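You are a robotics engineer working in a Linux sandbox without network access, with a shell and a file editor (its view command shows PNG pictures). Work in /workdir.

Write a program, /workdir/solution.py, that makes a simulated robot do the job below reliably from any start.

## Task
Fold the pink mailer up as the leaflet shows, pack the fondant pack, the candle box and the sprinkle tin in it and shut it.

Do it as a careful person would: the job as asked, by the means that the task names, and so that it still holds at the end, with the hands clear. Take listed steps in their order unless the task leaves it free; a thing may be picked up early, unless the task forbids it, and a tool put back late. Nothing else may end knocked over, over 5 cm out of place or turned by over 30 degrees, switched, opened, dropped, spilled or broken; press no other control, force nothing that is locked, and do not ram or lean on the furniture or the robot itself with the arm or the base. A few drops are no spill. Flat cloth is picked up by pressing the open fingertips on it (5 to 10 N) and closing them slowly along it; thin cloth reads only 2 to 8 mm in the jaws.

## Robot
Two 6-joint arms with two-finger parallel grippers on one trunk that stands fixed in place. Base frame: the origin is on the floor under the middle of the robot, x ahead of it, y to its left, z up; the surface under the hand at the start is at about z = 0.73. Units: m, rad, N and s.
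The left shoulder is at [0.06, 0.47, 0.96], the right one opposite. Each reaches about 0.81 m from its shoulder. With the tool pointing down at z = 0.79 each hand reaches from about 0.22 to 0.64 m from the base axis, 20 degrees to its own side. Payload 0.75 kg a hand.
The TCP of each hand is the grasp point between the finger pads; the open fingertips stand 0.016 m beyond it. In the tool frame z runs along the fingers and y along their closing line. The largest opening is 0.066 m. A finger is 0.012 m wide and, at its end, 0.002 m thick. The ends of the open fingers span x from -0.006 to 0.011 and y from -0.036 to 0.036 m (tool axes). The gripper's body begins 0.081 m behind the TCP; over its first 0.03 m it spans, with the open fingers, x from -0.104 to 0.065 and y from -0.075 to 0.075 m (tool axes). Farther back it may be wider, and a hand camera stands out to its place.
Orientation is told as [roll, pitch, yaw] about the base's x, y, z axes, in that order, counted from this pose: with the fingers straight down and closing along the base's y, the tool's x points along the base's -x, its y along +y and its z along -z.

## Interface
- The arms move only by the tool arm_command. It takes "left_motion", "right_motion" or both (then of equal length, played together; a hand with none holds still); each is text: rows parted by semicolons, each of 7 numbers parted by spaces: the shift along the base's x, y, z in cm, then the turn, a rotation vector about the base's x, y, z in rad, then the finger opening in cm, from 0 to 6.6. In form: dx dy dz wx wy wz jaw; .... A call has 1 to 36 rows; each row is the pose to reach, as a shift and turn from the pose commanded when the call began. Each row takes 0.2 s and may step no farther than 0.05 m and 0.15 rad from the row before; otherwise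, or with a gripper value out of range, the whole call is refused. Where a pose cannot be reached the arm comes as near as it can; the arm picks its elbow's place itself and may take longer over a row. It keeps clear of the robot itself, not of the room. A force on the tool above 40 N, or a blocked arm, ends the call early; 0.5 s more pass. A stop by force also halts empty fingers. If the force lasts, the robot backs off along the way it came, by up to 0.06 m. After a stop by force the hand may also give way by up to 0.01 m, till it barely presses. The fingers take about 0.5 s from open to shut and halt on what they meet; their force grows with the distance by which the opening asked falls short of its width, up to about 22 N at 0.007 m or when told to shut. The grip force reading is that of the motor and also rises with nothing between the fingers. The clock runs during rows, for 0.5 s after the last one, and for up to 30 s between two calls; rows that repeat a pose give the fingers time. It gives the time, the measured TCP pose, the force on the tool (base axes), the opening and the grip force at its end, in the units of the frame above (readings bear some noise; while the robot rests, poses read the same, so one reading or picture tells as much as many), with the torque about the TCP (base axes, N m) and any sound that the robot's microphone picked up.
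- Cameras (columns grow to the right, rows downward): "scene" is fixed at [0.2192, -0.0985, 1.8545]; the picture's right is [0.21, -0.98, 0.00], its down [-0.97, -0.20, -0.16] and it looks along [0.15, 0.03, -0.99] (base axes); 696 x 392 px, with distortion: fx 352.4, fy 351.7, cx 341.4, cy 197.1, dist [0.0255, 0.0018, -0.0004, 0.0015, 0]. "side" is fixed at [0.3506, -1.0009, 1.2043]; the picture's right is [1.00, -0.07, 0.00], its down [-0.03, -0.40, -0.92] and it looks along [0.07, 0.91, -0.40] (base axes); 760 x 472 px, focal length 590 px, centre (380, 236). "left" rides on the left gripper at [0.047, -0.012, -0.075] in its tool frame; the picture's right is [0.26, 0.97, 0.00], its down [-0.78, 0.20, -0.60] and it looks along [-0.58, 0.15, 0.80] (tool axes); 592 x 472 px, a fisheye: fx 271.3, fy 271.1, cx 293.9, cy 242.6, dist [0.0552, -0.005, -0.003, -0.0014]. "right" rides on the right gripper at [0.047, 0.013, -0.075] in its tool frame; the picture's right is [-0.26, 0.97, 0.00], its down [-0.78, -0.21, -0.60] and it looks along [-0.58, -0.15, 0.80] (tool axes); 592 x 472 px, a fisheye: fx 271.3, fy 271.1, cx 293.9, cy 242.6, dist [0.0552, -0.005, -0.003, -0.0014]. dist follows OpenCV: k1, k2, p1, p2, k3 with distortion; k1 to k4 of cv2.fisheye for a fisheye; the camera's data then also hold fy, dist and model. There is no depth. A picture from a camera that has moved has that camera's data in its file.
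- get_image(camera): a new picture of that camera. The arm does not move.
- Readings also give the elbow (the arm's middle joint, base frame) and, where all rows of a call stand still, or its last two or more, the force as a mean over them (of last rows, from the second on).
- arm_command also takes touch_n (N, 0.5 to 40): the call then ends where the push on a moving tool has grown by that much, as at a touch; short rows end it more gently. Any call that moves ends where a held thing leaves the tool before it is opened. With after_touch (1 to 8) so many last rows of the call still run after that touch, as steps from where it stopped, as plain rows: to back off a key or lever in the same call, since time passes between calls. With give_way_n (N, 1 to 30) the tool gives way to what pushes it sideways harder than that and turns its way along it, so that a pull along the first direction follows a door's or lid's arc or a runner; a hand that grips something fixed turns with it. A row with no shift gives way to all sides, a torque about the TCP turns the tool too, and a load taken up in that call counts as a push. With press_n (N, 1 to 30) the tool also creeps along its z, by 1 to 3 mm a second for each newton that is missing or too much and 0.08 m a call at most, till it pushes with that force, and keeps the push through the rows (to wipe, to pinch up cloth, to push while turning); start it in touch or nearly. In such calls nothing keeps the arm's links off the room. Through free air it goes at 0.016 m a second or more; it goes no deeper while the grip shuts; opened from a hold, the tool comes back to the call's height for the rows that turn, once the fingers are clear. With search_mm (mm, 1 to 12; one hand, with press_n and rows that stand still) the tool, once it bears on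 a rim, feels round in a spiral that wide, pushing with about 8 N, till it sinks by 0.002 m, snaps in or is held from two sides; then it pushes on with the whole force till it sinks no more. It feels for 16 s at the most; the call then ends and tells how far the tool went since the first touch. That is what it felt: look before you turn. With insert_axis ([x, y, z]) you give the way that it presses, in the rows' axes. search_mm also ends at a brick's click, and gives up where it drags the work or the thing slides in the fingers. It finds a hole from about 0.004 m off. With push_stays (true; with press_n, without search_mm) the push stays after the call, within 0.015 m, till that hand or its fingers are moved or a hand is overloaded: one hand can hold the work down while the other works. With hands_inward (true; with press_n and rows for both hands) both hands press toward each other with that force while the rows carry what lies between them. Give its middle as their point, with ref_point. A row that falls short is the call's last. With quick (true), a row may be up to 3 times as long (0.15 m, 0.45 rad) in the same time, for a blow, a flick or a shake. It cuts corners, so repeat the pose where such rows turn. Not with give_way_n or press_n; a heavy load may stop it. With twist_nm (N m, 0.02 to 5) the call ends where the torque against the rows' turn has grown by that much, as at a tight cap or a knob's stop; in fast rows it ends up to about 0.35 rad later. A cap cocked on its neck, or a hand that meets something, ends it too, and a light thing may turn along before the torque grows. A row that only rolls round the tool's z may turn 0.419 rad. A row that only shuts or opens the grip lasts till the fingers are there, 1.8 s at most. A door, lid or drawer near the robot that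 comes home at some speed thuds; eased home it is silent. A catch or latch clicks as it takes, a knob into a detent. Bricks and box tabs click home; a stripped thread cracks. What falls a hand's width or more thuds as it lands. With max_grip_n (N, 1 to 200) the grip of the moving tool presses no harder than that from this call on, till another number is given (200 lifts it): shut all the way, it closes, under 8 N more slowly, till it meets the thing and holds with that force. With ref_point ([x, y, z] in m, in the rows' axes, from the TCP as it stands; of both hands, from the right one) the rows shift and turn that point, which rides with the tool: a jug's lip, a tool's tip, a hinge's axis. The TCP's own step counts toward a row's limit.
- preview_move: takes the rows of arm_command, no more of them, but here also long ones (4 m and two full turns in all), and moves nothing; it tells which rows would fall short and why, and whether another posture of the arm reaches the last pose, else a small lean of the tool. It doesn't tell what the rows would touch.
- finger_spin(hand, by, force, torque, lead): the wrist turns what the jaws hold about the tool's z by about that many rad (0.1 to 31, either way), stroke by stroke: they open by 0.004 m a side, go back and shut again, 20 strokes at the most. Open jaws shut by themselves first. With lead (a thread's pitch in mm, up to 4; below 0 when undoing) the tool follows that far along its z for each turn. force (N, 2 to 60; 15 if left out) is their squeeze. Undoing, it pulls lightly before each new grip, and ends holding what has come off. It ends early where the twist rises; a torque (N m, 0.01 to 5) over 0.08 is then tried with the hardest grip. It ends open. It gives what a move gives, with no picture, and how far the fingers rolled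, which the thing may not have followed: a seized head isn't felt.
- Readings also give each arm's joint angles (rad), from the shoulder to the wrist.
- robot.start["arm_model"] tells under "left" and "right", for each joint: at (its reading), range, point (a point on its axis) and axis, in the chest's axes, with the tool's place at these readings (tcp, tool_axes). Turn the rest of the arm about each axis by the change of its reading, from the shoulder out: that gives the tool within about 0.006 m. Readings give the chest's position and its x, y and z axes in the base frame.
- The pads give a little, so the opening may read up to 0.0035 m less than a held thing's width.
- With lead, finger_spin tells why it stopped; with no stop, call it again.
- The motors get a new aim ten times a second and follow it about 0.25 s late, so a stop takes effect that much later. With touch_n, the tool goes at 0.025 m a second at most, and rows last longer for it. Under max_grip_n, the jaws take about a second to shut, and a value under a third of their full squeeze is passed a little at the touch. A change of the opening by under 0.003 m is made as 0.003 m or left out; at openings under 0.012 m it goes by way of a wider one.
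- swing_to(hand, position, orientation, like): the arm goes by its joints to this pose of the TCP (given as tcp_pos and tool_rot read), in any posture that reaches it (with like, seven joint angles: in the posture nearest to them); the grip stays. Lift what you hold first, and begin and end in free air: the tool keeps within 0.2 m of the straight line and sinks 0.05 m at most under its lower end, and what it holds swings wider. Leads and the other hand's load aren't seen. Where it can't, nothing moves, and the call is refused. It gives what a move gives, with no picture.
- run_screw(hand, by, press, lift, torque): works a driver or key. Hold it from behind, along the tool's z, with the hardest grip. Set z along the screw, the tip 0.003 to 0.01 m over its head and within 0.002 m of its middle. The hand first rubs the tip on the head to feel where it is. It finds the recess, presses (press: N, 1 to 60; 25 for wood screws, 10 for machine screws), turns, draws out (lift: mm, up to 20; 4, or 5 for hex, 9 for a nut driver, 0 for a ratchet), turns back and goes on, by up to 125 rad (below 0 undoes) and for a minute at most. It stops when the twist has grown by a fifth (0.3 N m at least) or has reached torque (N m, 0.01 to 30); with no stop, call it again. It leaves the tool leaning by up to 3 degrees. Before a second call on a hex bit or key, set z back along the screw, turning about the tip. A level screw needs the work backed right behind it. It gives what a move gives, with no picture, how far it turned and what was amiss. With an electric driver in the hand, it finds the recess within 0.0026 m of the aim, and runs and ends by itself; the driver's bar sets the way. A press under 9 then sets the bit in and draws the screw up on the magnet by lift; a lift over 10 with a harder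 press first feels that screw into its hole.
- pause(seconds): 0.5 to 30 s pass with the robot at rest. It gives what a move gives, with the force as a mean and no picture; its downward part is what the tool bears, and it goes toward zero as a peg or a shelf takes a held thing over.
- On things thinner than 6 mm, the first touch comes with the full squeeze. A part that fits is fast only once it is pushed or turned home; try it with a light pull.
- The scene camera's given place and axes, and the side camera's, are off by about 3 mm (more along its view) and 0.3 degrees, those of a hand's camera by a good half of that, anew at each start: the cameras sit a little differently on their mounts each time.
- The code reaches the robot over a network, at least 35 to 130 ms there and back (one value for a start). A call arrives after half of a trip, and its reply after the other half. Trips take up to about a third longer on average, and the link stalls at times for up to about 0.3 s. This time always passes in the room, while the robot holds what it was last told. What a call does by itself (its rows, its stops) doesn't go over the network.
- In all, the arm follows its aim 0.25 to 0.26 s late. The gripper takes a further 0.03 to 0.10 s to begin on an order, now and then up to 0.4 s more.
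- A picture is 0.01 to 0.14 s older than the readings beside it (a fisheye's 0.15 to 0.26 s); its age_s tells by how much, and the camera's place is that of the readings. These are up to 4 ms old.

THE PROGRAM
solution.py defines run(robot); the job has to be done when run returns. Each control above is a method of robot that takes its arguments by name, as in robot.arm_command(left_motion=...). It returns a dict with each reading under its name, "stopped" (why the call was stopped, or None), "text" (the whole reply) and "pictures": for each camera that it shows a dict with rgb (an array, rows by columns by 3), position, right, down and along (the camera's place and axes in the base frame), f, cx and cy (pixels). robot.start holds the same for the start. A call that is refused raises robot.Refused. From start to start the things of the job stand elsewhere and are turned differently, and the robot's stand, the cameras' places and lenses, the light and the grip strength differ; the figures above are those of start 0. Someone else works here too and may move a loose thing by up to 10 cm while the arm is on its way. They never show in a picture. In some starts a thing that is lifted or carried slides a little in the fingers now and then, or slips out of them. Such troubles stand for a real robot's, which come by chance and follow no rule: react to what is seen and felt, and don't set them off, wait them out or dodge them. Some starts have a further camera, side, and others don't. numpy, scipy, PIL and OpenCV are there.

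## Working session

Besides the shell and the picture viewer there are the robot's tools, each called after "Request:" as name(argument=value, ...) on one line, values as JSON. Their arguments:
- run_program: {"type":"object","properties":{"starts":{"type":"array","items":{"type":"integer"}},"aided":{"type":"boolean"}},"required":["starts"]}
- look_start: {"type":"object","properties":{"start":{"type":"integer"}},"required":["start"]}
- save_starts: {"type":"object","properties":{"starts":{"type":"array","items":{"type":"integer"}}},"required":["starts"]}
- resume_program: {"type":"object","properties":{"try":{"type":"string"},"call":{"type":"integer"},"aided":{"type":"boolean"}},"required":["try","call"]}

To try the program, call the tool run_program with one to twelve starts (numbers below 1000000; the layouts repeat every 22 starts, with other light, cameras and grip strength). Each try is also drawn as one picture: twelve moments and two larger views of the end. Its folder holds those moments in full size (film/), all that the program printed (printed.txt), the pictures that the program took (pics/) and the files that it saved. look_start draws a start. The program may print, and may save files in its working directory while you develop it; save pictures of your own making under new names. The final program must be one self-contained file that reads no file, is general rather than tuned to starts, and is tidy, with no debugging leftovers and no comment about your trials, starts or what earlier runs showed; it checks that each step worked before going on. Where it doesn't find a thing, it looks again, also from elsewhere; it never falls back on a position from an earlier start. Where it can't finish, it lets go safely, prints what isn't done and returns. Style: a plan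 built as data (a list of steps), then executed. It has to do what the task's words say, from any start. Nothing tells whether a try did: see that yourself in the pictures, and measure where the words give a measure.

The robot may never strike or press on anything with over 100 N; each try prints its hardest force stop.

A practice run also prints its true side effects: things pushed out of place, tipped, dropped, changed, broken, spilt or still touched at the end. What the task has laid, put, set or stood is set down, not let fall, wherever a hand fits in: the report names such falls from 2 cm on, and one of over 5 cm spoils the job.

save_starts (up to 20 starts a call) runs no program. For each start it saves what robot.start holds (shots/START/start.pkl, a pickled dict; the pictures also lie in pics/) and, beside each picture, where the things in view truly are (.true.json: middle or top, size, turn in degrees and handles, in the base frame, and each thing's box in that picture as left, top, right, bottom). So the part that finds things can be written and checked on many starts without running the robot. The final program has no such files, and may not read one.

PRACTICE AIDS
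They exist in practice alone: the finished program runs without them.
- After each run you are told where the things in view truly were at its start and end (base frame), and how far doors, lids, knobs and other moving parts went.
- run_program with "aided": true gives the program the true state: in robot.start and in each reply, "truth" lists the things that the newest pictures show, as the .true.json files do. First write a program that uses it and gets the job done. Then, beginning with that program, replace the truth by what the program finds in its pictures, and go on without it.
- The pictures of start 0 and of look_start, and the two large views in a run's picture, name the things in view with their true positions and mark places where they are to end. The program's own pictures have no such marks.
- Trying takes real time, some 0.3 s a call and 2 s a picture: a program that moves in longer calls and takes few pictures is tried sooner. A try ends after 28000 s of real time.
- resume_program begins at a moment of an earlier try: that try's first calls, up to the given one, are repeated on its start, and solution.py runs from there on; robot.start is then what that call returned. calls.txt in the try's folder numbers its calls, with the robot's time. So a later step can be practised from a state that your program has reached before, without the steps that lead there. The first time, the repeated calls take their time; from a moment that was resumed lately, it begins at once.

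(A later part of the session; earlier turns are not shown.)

```bash
cd /workdir && sed -n 1,400p src/p4.py
```

```text
# ---------------------------------------------------------------- the job

SIDES = {'left': 1, 'right': -1}
ENDS = {'back': 1, 'front': -1}
PARKED = {'left': pose(vec(0.27, 0.22, 0.93), W, -U, OPEN), 'right': pose(vec(0.27, -0.5, 0.93), W, -U, OPEN)}
LOOKOUTS = [pose(vec(x, y, 1.0), W, -U, OPEN) for x, y in ((0.33, 0.22), (0.33, 0.05), (0.42, 0.3), (0.28, -0.02))]
EAR_STROKES = {         # the hand's azimuth, tilt and roll, the tip's height and its gap to the ear, at 0, 60 and 148 degrees
    'right back ear': ((11, 0, -11), (52, 55, 62), (225, 212, 176), (0.02, 0.022, 0.027), (0.007, 0.003, 0.004)),
    'left back ear': ((8, 11, -14), (54, 51, 60), (220, 207, 182), (0.013, 0.017, 0.024), (0.008, 0.003, 0.005)),
    'right front ear': ((8, 8, 0), (40, 40, 42), (25, 10, -5), (0.015, 0.022, 0.028), (0.007, 0.003, 0.004)),
    'left front ear': ((8, 8, 0), (40, 40, 42), (25, 10, -5), (0.015, 0.022, 0.028), (0.007, 0.003, 0.004))}
WALL = (' outer', ' top', ' inner')
WALL_STATES = [         # the angles of a side wall's three creases, from flat to rolled over
    (0, 0, 15), (15, 0, 15), (30, 0, 15), (44, 0, 17), (32, 25, 18), (46, 25, 18), (48, 50, 21), (55, 55, 45), (60, 55, 65),
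    (75, 60, 85), (90, 70, 108), (90, 84, 96)]
SWIVELS = {             # the edge to push, the way to push it and the point that the blank then turns about
    'left': (vec(0.27, -0.078, 0), V, vec(-0.044, 0, 0)), 'right': (vec(0.056, -0.215, 0), -U, vec(0.06, 0.105, 0))}


def ramp(x, *knots):
    """Linear interpolation through (x, value) knots."""
    return np.interp(x, *zip(*knots))


def require(condition, trouble, kind=Failed):
    if not condition:
        raise kind(trouble)


class Job:
    """What the robot can do to the mailer and the goods. Poses are in the mailer's frame; a place is x, y and yaw."""

    def __init__(self, robot):
        self.rig = Rig(robot)
        self.tracker = self.rig.tracker
        self.holding = None                     # the hold that keeps the mailer still
        self.board = None
        self.goods = {}                         # where each good was last seen
        self.packed = {}                        # from where to where each packed good lies along v, and its top
        self.carried = None                     # the hand, the good in it and the pose that it was taken in

    @property
    def place(self):
        return self.tracker.x[[0, 1, 3]]

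    def placed(self, p, place=None):
        x, y, yaw = self.place if place is None else place
        rot = turn(W, yaw)
        return Pose(vec(x, y, TABLE) + rot @ p.tip, rot @ p.rot, p.jaw, rot @ p.push)

    def local(self, p):
        x, y, yaw = self.place
        rot = turn(W, -yaw)
        return Pose(rot @ (p.tip - vec(x, y, TABLE)), rot @ p.rot, p.jaw, rot @ p.push)

    def spot(self, panel, u, v, w=0.0, folds=None):
        """Where a point of the flat blank is with the creases as they are, or as given."""
        x = self.tracker.x.copy()
        x[:6] = 0, 0, HALF, 0, 0, 0
        for name, degrees in (folds or {}).items():
            x[BLANK.index[name]] = degrees * DEG
        rots, shifts, _ = BLANK.place(x)
        k = BLANK.names.index(panel)
        return rots[k] @ vec(u, v, w) + shifts[k]

    def go(self, hand, *poses, **options):
        self.rig.move(hand, [self.placed(p) for p in poses], **options)

    def travel(self, hand, *poses):
        for p in poses:
            self.rig.travel(hand, self.placed(p))

    def shift(self, hand, by, **options):
        """Lets off any push and moves by so much."""
        p = self.local(self.rig.goal(hand))._replace(push=ZERO)
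        self.go(hand, p, moved(p, by), **options)

    def park(self, *hands):
        for hand in hands:
            if apart(self.rig.goal(hand), PARKED[hand])[0] > 0.02:
                self.rig.travel(hand, PARKED[hand])

    def wait(self, seconds):
        self.rig.call('pause', seconds=seconds)

    def withdraw(self):
        """Lets go of everything and takes both hands away, from wherever they are."""
        for hand in sorted(HANDS, key=lambda hand: self.holding is not None and hand == self.holding.hand):
            arm = self.rig.arms[hand]
            arm.rest_on_readings()
            self.rig.anchor(hand, 0.002)
            if self.carried and hand == self.carried[0]:
                self.put_back()
            p = self.rig.goal(hand)._replace(jaw=min(arm.gap + 0.012 * (arm.squeeze > 3 and arm.gap > 0.001), OPEN))
            if p.tip[2] < 0.92:
                self.rig.move(hand, [p, p, moved(p, 0.025 * W - 0.055 * p.rot[:, 2])], pace=0.015, max_grip_n=200)
        self.holding = None
        self.park('left', 'right')

    # ------------------------------------------------------------ looking

    def find_mailer(self):
        """Finds the mailer afresh, with the hands parked."""
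        views = [self.rig.view(camera) for camera in ('scene', *HANDS)]
        for lookout in (None, *LOOKOUTS):
            if lookout:
                self.rig.travel('left', lookout)
                views[:2] = self.rig.view('scene'), self.rig.view('left')
            self.tracker.search(views[0])
            fit = self.tracker.update(views[0])
            if fit.hits > max(40, fit.misses):
                self.tracker.update(*views[1:])
                return
        raise Failed('the mailer is not to be seen')

    def look(self, *cameras):
        """Takes in new pictures, unless they fit badly. Then a mailer that nobody holds is sought anew."""
        def search():
            self.tracker.search(scene)
            self.tracker.update(scene)

        views, before, state = [self.rig.view(camera) for camera in cameras], self.place, (self.tracker.x, self.tracker.cov)
        fit = self.tracker.update(*views)
        if fit.hits < fit.misses:
            self.tracker.x, self.tracker.cov = state
            if not self.holding:
                scene = self.rig.view('scene')
                self.tracker.choose([scene, *views], [lambda: None, search])
                require(np.all(abs(self.place - before) < (0.02, 0.02, 8 * DEG)), 'the mailer has been moved')
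        return fit

    def measure(self, panels, states):
        """Looks how far creases are bent, which may be about as in any of the states."""
        def assume(state):
            for panel, degrees in zip(panels, state):
                self.tracker.expect(panel, degrees, 6)

        self.tracker.choose([self.rig.view(camera) for camera in (*HANDS, 'scene')], [partial(assume, state) for state in states])

    def check(self, panel, low, high, enough):
        """Measures a crease, which may be bent by anything from low to high, and sees that it is bent enough."""
        self.measure([panel], np.arange(low, high + 1, 11)[:, None])
        require(self.tracker.angle(panel) > enough, 'the %s crease is at only %.0f degrees' % (panel, self.tracker.angle(panel)), Missed)

    def wall(self, side):
        return vec(*(self.tracker.angle(side + panel) for panel in WALL))

    def measure_wall(self, side):
        self.measure([side + panel for panel in WALL], WALL_STATES)
        return self.wall(side)

    def support(self, x, y):
        """The height of what a good rests on at a point outside the mailer."""
        if self.board is None:
            return TABLE + BOARD[2]
        offset = turn(W, -self.board[2])[:2, :2] @ (vec(x, y) - self.board[:2])
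        return TABLE + BOARD[2] * np.all(abs(offset) < BOARD[:2])

    def sight(self, view, name):
        place = self.tracker.sight(view, GOODS[name], TABLE + BOARD[2] + GOODS_HEIGHT)
        return None if place is None else self.tracker.sight(view, GOODS[name], self.support(*place[:2]) + GOODS_HEIGHT)

    def find_goods(self, *names):
        missing = list(names)
        for lookout in (None, *LOOKOUTS):
            if lookout:
                self.rig.travel('left', lookout)
            for camera in ('scene', 'left', 'right'):
                view = self.rig.view(camera)
                seen = {name: self.sight(view, name) for name in missing}
                self.goods.update({name: place for name, place in seen.items() if place is not None})
                missing = [name for name in missing if seen[name] is None]
                if not missing:
                    return self.note_obstacles()
        raise Failed('the %s is not to be seen' % missing[0])

    def note_obstacles(self, held=None):
        self.rig.obstacles = [block(vec(x, y, TABLE), (GOODS[name].length / 2, GOODS[name].width / 2, 0.026), yaw)
                              for name, (x, y, yaw) in self.goods.items() if name not in self.packed and name != held]

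    def survey(self):
        """Finds the mailer, the goods and the board that they lie on in a row."""
        self.withdraw()
        for hand in HANDS:
            self.tracker.calibrate(self.rig.view(hand))
        self.find_mailer()
        self.find_goods(*GOODS)
        row = np.array(list(self.goods.values()))[:, :2]
        across = np.linalg.svd(row - row.mean(0))[2][1]
        self.board = vec(*row.mean(0), math.atan2(across[1], across[0]))

    # ------------------------------------------------------------ holding the mailer

    def press_on(self, hand, point, wrist, eye, jaw, force, brace=ZERO):
        """Pins the mailer to the table under the fingertips. brace is a level push against the other hand's to come."""
        touch = pose(point + 0.005 * math.sqrt(1 - wrist[2] ** 2) * W, wrist, eye, jaw)
        self.travel(hand, moved(touch, 0.05 * (W + wrist)))
        self.look(hand)
        self.go(hand, moved(touch, 0.014 * W), free=True, stay=1)
        self.go(hand, touch, touch._replace(push=-force * W), touch._replace(push=brace - force * W), pace=0.008)
        self.tracker.loosen(0.002, 0.7)

    def let_go(self, hand):
        self.shift(hand, 0.05 * (W - self.local(self.rig.goal(hand)).rot[:, 2]))

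    def hold_flap(self, hand, u, v, tilt, azimuth=15, brace=0):
        towards = turn(W, azimuth * DEG - self.place[2] / 2) @ V
        self.press_on(hand, vec(u, v, 2 * HALF), lean(towards, tilt), towards, 0.05, 17, brace * U)

    def hold_finished_wall(self, hand):
        self.press_on(hand, vec(-0.024, -0.082, 0.072), lean(-V, 36), -V, 0.036, 15)

    def hold_ridge(self, hand):
        """Leans on the side wall next to the hand, from outside, so that the lid and its flaps pass."""
        out = SIDES[hand] * V
        self.press_on(hand, vec(-0.018, 0.0885 * out[1], 0.0745), lean(out, 66), W, 0.05, 16)

    def hold_back_wall(self, hand):
        """Pinches the back wall by its left corner, sets it upright and presses it to the table."""
        grip = pose(vec(0.058, 0.078, 0.066), lean(V, 78), -W)
        beside = moved(grip, (self.spot('back', 0.11, 0)[0] - 0.058) * U)._replace(jaw=0.06)
        self.travel(hand, moved(beside, 0.08 * V + 0.03 * W))
        self.look(hand)
        self.go(hand, beside, pace=0.02, stay=1, free=True)
        self.go(hand, grip._replace(jaw=0.012), grip, pace=0.004, stay=3)
        self.go(hand, grip._replace(push=-7 * W), stay=1)
        self.tracker.expect('back', 89, 4)
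        self.tracker.loosen(0.004, 3)

    def let_go_of_back_wall(self, hand):
        grip = self.local(self.rig.goal(hand))._replace(push=ZERO)
        self.go(hand, grip, grip._replace(jaw=0.04), stay=2)
        self.shift(hand, 0.08 * V + 0.03 * W, pace=0.02)

    # ------------------------------------------------------------ moving the mailer

    def slide(self, path, force, place):
        """Slides the right hand's fingertips along a level path, pressing down, which should bring the blank to a place."""
        self.rig.move('right', path, pace=0.008, stay=1, press_n=force, insert_axis=[0, 0, -1])
        self.tracker.x[[0, 1, 3]] = place
        self.let_go('right')
        self.rig.anchor('right')
        self.park('right')
        self.find_mailer()

    def drag(self, x, y):
        """Drags the blank under the fingertips, without turning it."""
        place, (u, eye) = vec(x, y, self.place[2]), (0.095, -U) if self.tracker.angle('back') < 5 else (-0.008, U)
        self.press_on('right', vec(u, 0, 2 * HALF), lean(-U, 7), eye, 0.03, 4)
        held, way = self.rig.goal('right'), np.r_[place[:2] - self.place[:2], 0]
        self.slide([moved(held, f * way)._replace(push=held.push + 3 * unit(way)) for f in np.linspace(0, 1, 9)], 6, place)

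    def swivel(self, place):
        """Turns the flat blank to a place by pushing one of its edges along the table."""
        def swung(point, angle):
            return pivot + turn(W, angle) @ (point - pivot)

        edge, way, pivot = SWIVELS['left' if place[2] > self.place[2] else 'right']
        start = place[:2] + ((turn(W, place[2]) - turn(W, self.place[2])) @ pivot)[:2]
        if np.linalg.norm(self.place[:2] - start) > 0.025:
            self.drag(*start)
        by, eye = place[2] - self.place[2], turn(W, -self.place[2]) @ -U
        self.press_on('right', edge - 0.016 * way, W, eye, 0, 2)
        path = [self.placed(pose(swung(edge - 0.004 * way, angle), W, eye, 0, -2 * W)) for angle in np.linspace(0, by, 9)]
        self.slide(path, 2, vec(*self.placed(pose(swung(ZERO, by), W, eye)).tip[:2], place[2]))

    def carry(self, place):
        """Slides the box to a place by its front wall. It turns mostly where it is farthest from the goods."""
        def path(grip):
            shares = [(f * f if place[1] > start[1] else f * (2 - f), f) for f in np.linspace(0, 1, 13)]
            return [self.placed(moved(grip, lift * W), start + (g, g, f) * (place - start)) for g, f in shares]

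        def roll(grip):
            q = chain.posture(path(grip)[0].tip - path(grip)[0].rot @ TIP, path(grip)[0].rot)
            rolls = []
            for p in path(grip) if q is not None else ():
                q = chain.inverse(p.tip - p.rot @ TIP, p.rot, q)
                rolls.append(abs(q[5]))
            return max(rolls, default=np.inf)

        start, chain = self.place, self.rig.arms['right'].chain
        lift = 0.006 if self.tracker.angle('right outer') > 80 else 0.003
        grip = min((pose(self.spot('front', -0.107, 0.025), lean(-U, 5), eye) for eye in (V, -V)), key=roll)
        self.travel('right', moved(grip, 0.06 * W)._replace(jaw=0.03))
        self.look('right')
        self.go('right', grip._replace(jaw=0.03), stay=1, free=True)
        self.go('right', grip, stay=2)
        self.rig.move('right', path(grip), pace=0.015, stay=2)
        self.tracker.x[[0, 1, 3]] = place
        self.tracker.loosen(0.006, 4)
        self.tracker.expect('front', 86, 3)
        self.go('right', grip, grip._replace(jaw=0.03), stay=2)
        self.shift('right', 0.08 * W, stay=1)
        self.look('right', 'scene')

    # ------------------------------------------------------------ front and back wall

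    def raise_edge(self, panel, u, v, aside, at, push, to):
        """Raises a panel by pushing one fingertip against its edge, towards the crease, and rising with it.

        The finger comes down by aside from the edge. at(point, degrees) is its pose, push(degrees) its force.
        """
        def step(degrees, share=1.0, lift=0.0):
            edge = self.spot(panel, u, v, -HALF, {panel: degrees})
            inward = unit(np.cross(np.cross(hinge - edge, axis), -axis))
            p = at(edge, degrees)
            force = share * push(degrees) * inward + lift * np.cross(inward, axis)
            return self.tag(p._replace(tip=p.tip + depth * p.rot[:, 2], push=force), **{panel: degrees})

        _, hinge, axis, _ = BLANK.panels[panel]
        now = max(self.tracker.angle(panel), 0)
        depth = np.clip(self.spot(panel, u, v, -HALF)[2], 0, 0.007)
        met = step(now, 0)
        start, beside = moved(met, aside), moved(met, -0.003 * unit(step(now).push * (1, 1, 0)))
        self.travel('right', moved(start, 0.07 * W))
        self.look('right')
        self.go('right', moved(start, (0.012 + depth) * W), free=True, stay=2)
        self.look('right')
        if depth < 0.007:
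            self.go('right', start, start._replace(push=-7 * W), pace=0.004, stay=2)
            self.tracker.touch(self.rig.arms['right'], TIP + (at(ZERO, now).tip @ -met.rot), TABLE)
        self.go('right', moved(start, 0.006 * W), moved(beside, 0.006 * W), pace=0.004, stay=1, free=True)
        self.rig.trim('right')
        self.go('right', beside._replace(push=-3 * W * (depth < 0.007)), pace=0.002, stay=2)
        self.go('right', step(now, 0.5, -1), pace=0.002, stay=1)
        self.go('right', step(now, 1, -1), stay=2)
        self.go('right', *(step(d, 1, min(3, (d - now) / 4)) for d in np.arange(now + 4, to + 2, 4)), pace=0.0035)
        self.wait(6)
        self.go('right', step(0.8 * to, 0.8, 2), step(0.67 * to, 0.6, 1), step(0.55 * to, 0.3), pace=0.004)
        self.shift('right', 0.25 * aside + 0.03 * W, pace=0.01)
        self.tracker.loosen(0.005, 1.5)

    def lift_back_wall(self):
        """Lifts the wall by the top edge of its ear, from the gap between the ear and the wing."""
        def at(point, degrees):
            tilt, jaw = ramp(degrees, (25, 10), (65, -8)), ramp(degrees, (25, OPEN), (65, 0.045))
            return pose(point, lean(outward, tilt), np.cross(outward, W), jaw, finger=outward)

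        outward = turn(W, -8 * DEG) @ U
        self.raise_edge('back', 0.1295, 0.103, vec(0.006, 0.013, 0), at, lambda d: ramp(d, (15, 15), (45, 10), (75, 6)), 62)
        self.tracker.loosen(0, 0, ('lid', 'left wing', 'left back ear'), 4)
        self.shift('right', vec(-0.01, -0.06, 0.06), stay=2)
        self.check('back', 3, 36, 17)

    def crease_back_wall(self):
        """Folds the wall, by its lid, far enough over that it springs back to upright."""
        def at(degrees, clear=0.0):
            folds = {'back': degrees, 'lid': 0, 'tuck': 0}
            if degrees <= 105:
                point = self.spot('tuck', 0.314, 0.02, 0, folds) + vec(0.011 + clear, 0, -0.02)
            else:
                point = self.spot('tuck', ramp(degrees, (108, 0.294), (128, 0.19), (140, 0.16)), 0.02, -0.005 - clear, folds)
            wrist = unit(lean(-U - V, ramp(degrees, (35, 27), (80, 0))) + ramp(degrees, (95, 0), (125, 0.35), (160, 0)) * U)
            return self.tag(pose(point, wrist, -U, 0, (clear == 0) * ramp(degrees, (120, 0), (140, -3)) * W), back=degrees)

        now = self.tracker.angle('back') + 0.7 * self.tracker.angle('lid')
        first = at(now, 0.02)
        self.travel('right', moved(first, 0.05 * W))
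        self.go('right', first, *(at(d) for d in np.linspace(now, 141, 20)), pace=0.02)
        self.wait(8)
        self.go('right', *(at(d, 0.015) for d in np.linspace(141, 72, 12)), pace=0.03)
        self.tracker.loosen(0.003, 1.5, ('lid', 'tuck'), 4)
        self.shift('right', 0.05 * W, stay=1)
        self.check('back', 20, 90, 66)

    def lift_front_wall(self):
        def at(point, degrees):
            return pose(point, lean(-U, ramp(degrees, (20, 7), (80, 12))), V, ramp(degrees, (25, OPEN), (70, 0.02)), finger=-U)

        self.raise_edge('front', -0.132, 0.075, -0.007 * U, at, lambda d: ramp(d, (15, 13), (45, 9), (75, 6)), 80)
        self.shift('right', vec(0.01, -0.06, 0.03), stay=2)
        self.check('front', 3, 50, 30)

    def crease_front_wall(self):
        def at(degrees, clear=0.0):
            if degrees <= 100:
                point = self.spot('front', -0.132, 0.035, 0, {'front': degrees}) + vec(-0.008 - clear, 0, -0.013)
            else:
                point = self.spot('front', -0.119, 0.035, -0.004 - clear, {'front': degrees})
            push = (clear == 0) * ramp(degrees, (120, 0), (140, -3)) * W
            return self.tag(pose(point, lean(-U, ramp(degrees, (60, 3), (130, 26))), -V, 0, push), front=degrees)

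        now = self.tracker.angle('front')
        first = at(now, 0.008)
        self.travel('right', first._replace(tip=first.tip * (1, 1, 0) + 0.12 * W))
        self.look('right')
        self.go('right', first, *(at(d) for d in np.linspace(now, 146, 11)), pace=0.012)
        self.wait(8)
        self.go('right', *(at(d, 0.008) for d in np.linspace(146, 80, 6)), pace=0.012)
        self.tracker.loosen(0.003, 1.5)
        self.shift('right', 0.07 * W, stay=1)
        self.check('front', 40, 95, 75)

    # ------------------------------------------------------------ ears and side walls

    def crease_ear(self, side, end):
        """Pushes an ear round, far enough that it springs back to square."""
        def at(degrees, clear=0.0):
```

```bash
cd /workdir && sed -n 400,701p src/p4.py
```

```text
        def at(degrees, clear=0.0):
            azimuth, tilt, roll, height, gap = (np.interp(degrees, (0, 60, 148), row) for row in EAR_STROKES[ear])
            out = turn(W, -s * t * azimuth * DEG) @ (s * V)
            folds = {ear: degrees, end: wall + loose * (clear == 0) * ramp(degrees, (0, 0), (25, 5), (70, 2), (148, -14))}
            point, beyond = (self.spot(ear, t * (0.059 + height), s * 0.135, w, folds) for w in (-HALF - gap - clear, 1))
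            eye = turn(lean(out, tilt), -s * roll * DEG) @ np.cross(out, s * W)
            return self.tag(pose(point, lean(out, tilt), eye, 0, (clear == 0) * 2.5 * unit(beyond - point)), **folds)

        s, t, ear, wall = SIDES[side], ENDS[end], '%s %s ear' % (side, end), self.tracker.angle(end)
        now, loose = self.tracker.angle(ear), side == 'right' and wall > 68
        start = at(now, 0.012)
        self.travel('right', moved(start, -0.05 * start.rot[:, 2]))
        self.look('right')
        self.go('right', start, *(at(d) for d in np.linspace(now, 152, 12)), pace=0.01)
        self.wait(8)
        wall -= 14 * loose
        self.go('right', *(at(d, 0.006) for d in np.linspace(152, 70, 6)), pace=0.012)
        self.tracker.expect(end, wall, 2 + 4 * loose)
        self.tracker.loosen(0.003, 1.5, ('lid', side + ' wing'), 3)
        self.shift('right', -0.06 * at(70).rot[:, 2], stay=2)
        self.check(ear, 5, 104, 82)

    def lift_inner_wall(self, side):
        def at(point, degrees):
            return pose(point, lean(out, ramp(degrees, (20, 7), (80, 15))), U, ramp(degrees, (25, OPEN), (70, 0.02)), finger=out)

        out, inner = SIDES[side] * V, side + ' inner'
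        self.raise_edge(inner, -0.005, 0.2445 * out[1], 0.007 * out, at, lambda d: ramp(d, (15, 10), (45, 7), (75, 5)), 55)
        self.tracker.loosen(0, 0, (side + ' top', side + ' outer'), 2)
        self.shift('right', 0.03 * out + 0.03 * W, stay=2)
        self.check(inner, 3, 36, 8)

    def raise_outer_wall(self, side):
        """Lifts the flap's far edge, gets under it and swings the whole flap up."""
        def at(degrees, clear=0.0):
            folds = {outer: degrees, inner: bent + 8 * (clear == 0)}
            slope = max(degrees + top + bent, 65)
            point = self.spot(inner, -0.01, 0.2445 * out[1], -HALF, folds) - 0.016 * lean(out, 90 - slope) + (0.002 + clear) * out
            point[2] = max(point[2], 0.005)
            return self.tag(pose(point, lean(out - 0.3 * U, ramp(degrees, (20, 44), (60, 30))), U), **folds)

        out, outer, inner = SIDES[side] * V, side + ' outer', side + ' inner'
        now, top, bent = self.wall(side)
        first = at(now, 0.015)
        self.travel('right', moved(first, 0.05 * W))
        self.look('right')
        self.go('right', first, free=True, stay=1)
        self.go('right', *(at(d) for d in np.linspace(now, 88, 10)), pace=0.01)
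        self.wait(6)
        self.go('right', *(at(d, 0.008) for d in np.linspace(88, 45, 5)), pace=0.015)
        self.tracker.loosen(0.003, 1.5)
        self.shift('right', 0.055 * out, stay=2)
        require(self.measure_wall(side)[0] > 33, 'the %s wall did not come up' % outer, Missed)

    def on_inner_wall(self, side, angles, reach, tilt, jaw, push=ZERO, clear=0.0):
        """The pose with the inside fingertip so far down the inner wall, for the angles of its three creases."""
        out, folds = SIDES[side] * V, {side + panel: degrees for panel, degrees in zip(WALL, angles)}
        point = self.spot(side + ' inner', -0.018, (0.173 + reach) * out[1], -HALF - 0.002 - clear, folds)
        return self.tag(pose(point, lean(out, tilt), U, jaw, push[0] * out + push[1] * W, -out), **folds)

    def crease_wall_top(self, side):
        """Bends the stiff crease at the top of the outer wall, pressing just beyond it."""
        def at(angles, push=ZERO, clear=0.0):
            return self.on_inner_wall(side, angles, 0.012, 30, 0, push, clear)

        now = self.wall(side)
        first = at(now, clear=0.02)
        self.travel('right', moved(first, 0.06 * SIDES[side] * V))
        self.look('right')
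        self.go('right', first, free=True, stay=1)
        self.rig.trim('right')
        self.go('right', *(at((d, now[1] + 5, now[2] + 5), (-1.5, 0)) for d in np.linspace(now[0], 89, 6)), pace=0.006)
        self.go('right', at((89, 20, 30), (-4, -3)), at((89, 45, 32), (-3, -6)), pace=0.002, stay=1)
        self.probe()
        self.go('right', at((88, 80, 34), (0, -9)), pace=0.002, stay=1)
        self.wait(8)
        self.go('right', at((88, 70, 30)), at((80, 50, 22), clear=0.004), at((50, 40, 20), clear=0.015), pace=0.005)
        self.tracker.loosen(0.003, 1.5)
        self.shift('right', 0.04 * SIDES[side] * V + 0.02 * W, stay=2)
        require(self.measure_wall(side)[1] > 30, 'the top of the %s wall is not bent' % side, Missed)

    def roll_wall_over(self, side):
        """Pushes the inner wall over with one finger, squeezes it to the outer one and presses its tabs home."""
        def at(angles, tilt, jaw, clear=0.0):
            return self.on_inner_wall(side, angles, 0.057, tilt, jaw, ZERO, clear)

        out, clicks = SIDES[side] * V, self.rig.clicks
        now = self.wall(side)
        first = at(now, 30, OPEN, clear=0.015)
        self.travel('right', moved(first, 0.02 * out))
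        self.look('right')
        self.go('right', first, *(at((d, now[1] + 5, now[2] + 5), 30, OPEN) for d in np.linspace(now[0], 87, 4)), pace=0.012)
        pinch = pose(vec(-0.018, 0.09 * out[1], 0.017), W, U)
        self.go('right', at((87, 70, 25), 30, OPEN), at((87, 78, 42), 24, OPEN), at((88, 82, 55), 12, 0.053),
                moved(pinch, -0.014 * out - 0.002 * W)._replace(jaw=0.038), pace=0.006)
        self.go('right', moved(pinch, -0.006 * out)._replace(jaw=0.022), moved(pinch, 0.004 * W), stay=2, pace=0.002)
        self.probe()
        low = moved(pinch, -0.004 * W)
        self.go('right', pinch, low._replace(push=-16 * W), stay=3)
        self.probe()
        self.go('right', low, low._replace(jaw=0.03), stay=3)
        self.go('right', moved(pinch, 0.09 * W)._replace(jaw=0.03), moved(pinch, 0.11 * W - 0.025 * U)._replace(jaw=0.03), stay=1)
        self.tracker.loosen(0.003, 1.5)
        if self.rig.clicks < clicks + 2:
            self.wait(3)
            self.measure_wall(side)
            raise Missed('the tabs of the %s wall did not click home' % side)
        for panel, degrees in ((' outer', 90), (' top', 86), (' inner', 94), (' front ear', 90), (' back ear', 90)):
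            self.tracker.expect(side + panel, degrees, 1.5)
        self.tracker.expect('front', 88, 2)
        self.tracker.expect('back', 90, 1)

    # ------------------------------------------------------------ the goods

    def grips(self, name):
        """The ways to take a good by its long sides, with the hand leaning along it: the hand, its grip and the pose above."""
        good, (x, y, yaw) = GOODS[name], self.goods[name]
        tip = vec(x, y, self.support(x, y) + 0.0025)
        for hand in HANDS:
            shoulder = self.rig.arms[hand].chain.points[1] - tip
            angles = yaw + vec(0, 180, 8, -8, 188, 172) * DEG
            if good.length == good.width:
                angles = math.atan2(shoulder[1], shoulder[0]) + vec(35, -35, 15, -15, 80, -80) * DEG
            for angle in angles:
                grip = pose(tip, lean(turn(W, angle) @ U, good.lean), W, OPEN)
                yield hand, grip, moved(grip, 0.06 * W - 0.01 * grip.rot[:, 2])

    def pick(self, name):
        """Takes a good up, following it if it is moved on the way."""
        rig = self.rig
        for _ in range(5):
            hand, grip, above = rig.easiest(self.grips(name))
            self.park(other(hand))
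            rig.travel(hand, above)
            expected, seen = self.goods[name], self.sight(rig.view(hand), name)
            if seen is None:
                self.park(hand)
                self.find_goods(name)
                continue
            self.goods[name] = seen
            self.note_obstacles()
            if np.linalg.norm(seen[:2] - expected[:2]) < 0.015:
                break
        else:
            raise Failed('the %s does not stay where it is seen' % name)
        grip = min((p for h, p, _ in self.grips(name) if h == hand), key=lambda p: apart(p, grip)[1])
        rig.move(hand, [moved(grip, 0.028 * W)], pace=0.015, stay=2, free=True)
        seen = self.sight(rig.view(hand), name)
        require(seen is None or np.linalg.norm(seen[:2] - grip.tip[:2]) < 0.007, 'the %s has been moved' % name)
        rig.move(hand, [grip, grip._replace(push=-3 * W)], pace=0.008, stay=2)
        rise = rig.where(hand).tip[2] - grip.tip[2]
        require(rise < 0.011, 'a finger came down on the %s' % name)
        grip = moved(grip, (rise + 0.003) * W)
        rig.move(hand, [grip], stay=1)
        rig.move(hand, [grip._replace(jaw=0)], stay=6, max_grip_n=4.5)
        self.probe(hand)
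        along = grip.rot.T @ unit(grip.rot[:, 2] * (1, 1, 0))
        rig.arms[hand].load = np.array([(*(TIP + k * (GOODS[name].length - 0.03) / 2 * along), 0.018) for k in (-1, 0, 1)])
        self.carried = hand, name, grip._replace(jaw=0)
        self.note_obstacles(name)
        rig.move(hand, [moved(rig.goal(hand), 0.05 * W)], pace=0.015)
        require(self.has_load(), 'the %s is not in the hand' % name)

    def has_load(self):
        hand, name, _ = self.carried
        return abs(self.rig.arms[hand].gap - GOODS[name].width) < 0.008

    def set_down(self, down):
        """Lowers the carried good from above till it rests, lets go and rises again."""
        hand, name, _ = self.carried
        above, free = self.rig.goal(hand), down._replace(jaw=GOODS[name].width + 0.006)
        self.rig.move(hand, [moved(down, 0.045 * W), moved(down, 0.012 * W)], pace=0.015, stay=1, free=True)
        self.rig.move(hand, [down._replace(push=-1.5 * W)], pace=0.004, stay=2)
        self.probe(hand)
        self.rig.move(hand, [free], stay=3, max_grip_n=200)
        self.carried, self.rig.arms[hand].load = None, np.zeros((0, 4))
        self.rig.move(hand, [moved(free, 0.03 * W), above._replace(jaw=OPEN)], pace=0.015, stay=2)

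    def put_back(self):
        """Returns the carried good to where it was taken, unless it has been lost."""
        hand, _, grip = self.carried
        if self.has_load():
            self.rig.move(hand, [moved(self.rig.goal(hand), 0.03 * W)], pace=0.015)
            self.rig.travel(hand, moved(grip, 0.06 * W))
            self.set_down(grip)
        else:
            self.rig.move(hand, [self.rig.goal(hand)._replace(jaw=0.03)], stay=1, max_grip_n=200)
            self.carried, self.rig.arms[hand].load = None, np.zeros((0, 4))

    def free_spot(self, good):
        """The v and w where a good can rest in the box: on the floor clear of the lid's wings, or else on the others."""
        reach = good.width / 2 + 0.011
        for v in (-0.031, 0.031, -0.039, 0.039, -0.047, 0.047):
            if all(v + reach < low or v - reach > high for low, high, _ in self.packed.values()):
                return v, 2 * HALF
        lows, highs, tops = zip(*self.packed.values())
        return (min(lows) + max(highs)) / 2, max(tops)

    def shows_in_box(self, name, camera, rest):
        """Whether a good shows in the box, resting at that height. If so, it is noted as packed."""
        top = rest + GOODS_HEIGHT
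        points = (self.tracker.patch(self.rig.view(camera), GOODS[name], TABLE + top) - self.place[:2]) @ turn(W, self.place[2])[:2, :2]
        inside = points[np.all(abs(points) < (0.059, 0.087), 1)]
        if len(inside) > max(40, 0.7 * np.sum(np.linalg.norm(points, axis=1) < 0.15)):
            self.packed[name] = *np.percentile(inside[:, 1], (1, 99)), top
            self.note_obstacles()
        return name in self.packed

    def pack(self, name):
        good = GOODS[name]
        v, rest = self.free_spot(good)
        if self.shows_in_box(name, 'scene', rest):
            return
        self.find_goods(name)
        self.pick(name)
        hand = self.carried[0]
        down = pose(vec(min(0.018, 0.0485 - good.length / 2), v, rest + 0.0055), lean(-U, good.lean), W)
        self.travel(hand, moved(down, (0.1 - down.tip[2]) * W - 0.012 * U))
        require(self.has_load(), 'the %s slipped out of the hand' % name)
        self.look(hand)
        self.set_down(self.placed(down))
        self.tracker.loosen(0.002, 1)
        self.look(hand)
        require(self.shows_in_box(name, hand, rest), 'the %s does not show in the box' % name)

    # ------------------------------------------------------------ the lid

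    def crease_tuck(self, hand):
        """Pinches the tuck flap by its side and swings it over."""
        def at(degrees, jaw=0.0, depth=0.018):
            point, beyond = (self.spot('tuck', 0.2467 + r, (0.078 - depth) * out[1], 0, {'tuck': degrees}) for r in (0.046, 1))
            return self.tag(pose(point, out, beyond - point, jaw), tuck=degrees)

        out, now = SIDES[hand] * V, self.tracker.angle('tuck')
        self.travel(hand, at(now, 0.03, -0.04))
        self.look(hand)
        self.go(hand, at(now, 0.03), pace=0.02, stay=1, free=True)
        self.go(hand, at(now), stay=2)
        self.go(hand, *(at(d) for d in np.linspace(now, 140, 15)), pace=0.008)
        self.wait(8)
        self.go(hand, *(at(d) for d in np.linspace(140, 80, 7)), pace=0.012)
        self.go(hand, at(80, 0.025), stay=2)
        self.go(hand, at(80, 0.025, -0.05), pace=0.02, stay=1)
        self.tracker.loosen(0.003, 1.5, ('lid', hand + ' wing'), 4)
        self.check('tuck', 3, 92, 62)

    def crease_wing(self, hand):
        """Pushes the wing next to the hand round, far enough that it springs back to square."""
        def at(degrees, clear=0.0):
            folds = {wing: degrees, 'lid': lid + (clear == 0) * ramp(degrees, (0, 0), (25, 5), (90, 0), (150, -5))}
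            point, beyond = (self.spot(wing, 0.174, 0.127 * s, w, folds) for w in (-HALF - 0.003 - clear, 1))
            wrist = lean(turn(W, s * ramp(degrees, (0, -18), (60, 0), (150, 24)) * DEG) @ (s * V), 72)
            return self.tag(pose(point, wrist, W, 0, (clear == 0) * 2.5 * unit(beyond - point)), **folds)

        s, wing = SIDES[hand], hand + ' wing'
        now, lid = self.tracker.angle(wing), self.tracker.angle('lid')
        start, to = at(now, 0.012), 156 if now < 70 else 164
        self.travel(hand, moved(start, -0.05 * start.rot[:, 2]))
        self.look(hand)
        self.go(hand, start, *(at(d) for d in np.linspace(now, to, 12)), pace=0.01)
        self.wait(8)
        self.go(hand, *(at(d, 0.006) for d in np.linspace(to, 75, 6)), pace=0.012)
        self.tracker.loosen(0.003, 1.5, ['lid'], 4)
        self.shift(hand, 0.05 * s * V, stay=2)
        self.check(wing, 5, 105, 87)

    def shut_lid(self):
        """Brings the lid down under one finger, while the other bends the tuck flap in to pass the front wall."""
        def at(lid, tuck, behind, ahead, clear=0.0):
            folds = {'lid': lid, 'tuck': tuck}
            back = self.spot('lid', 0.2467 - behind, -0.03, -HALF - clear, folds)
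            front = self.spot('tuck', 0.2467 + ahead, -0.03, -HALF - clear, folds)
            return self.tag(pose((back + front) / 2, np.cross(back - front, V), -V, np.linalg.norm(back - front)), **folds)

        def on_lid(lid, behind, push):
            point = self.spot('lid', 0.2467 - behind, -0.03, -HALF, {'lid': lid})
            return self.tag(pose(point, W, -V, OPEN, -push * W, U), lid=lid, tuck=ramp(lid, (60, 105), (90, 90)))

        lid, tuck = self.tracker.angle('lid'), self.tracker.angle('tuck')
        first = at(lid, tuck, 0.022, 0.04, 0.007)
        self.travel('right', moved(first, -0.05 * first.rot[:, 2]))
        self.look('right')
        self.go('right', first, free=True, stay=1)
        self.rig.trim('right')
        self.go('right', *(at(ramp(f, (0, lid), (1, 48)), ramp(f, (.2, tuck), (.9, 119)), ramp(f, (.2, .022), (.9, .034)),
                              ramp(f, (.2, .04), (.9, .034))) for f in np.linspace(0, 1, 9)), pace=0.006, stay=1)
        self.probe()
        self.go('right', at(56, 119, 0.036, 0.033), at(68, 114, 0.038, 0.03), pace=0.004, stay=1)
        self.probe()
        self.go('right', on_lid(70, 0.038, 2), on_lid(80, 0.036, 3), on_lid(90, 0.035, 4), pace=0.004, stay=1)
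        self.go('right', on_lid(90, 0.035, 12), stay=2)
        self.wait(6)
        self.shift('right', 0.13 * W, pace=0.015, stay=1)
        self.wait(3)
        self.tracker.expect('tuck', 88, 8)
        self.check('lid', 35, 91, 86)

    def probe(self, *_):
        pass

    def tag(self, p, **folds):
        return p
```

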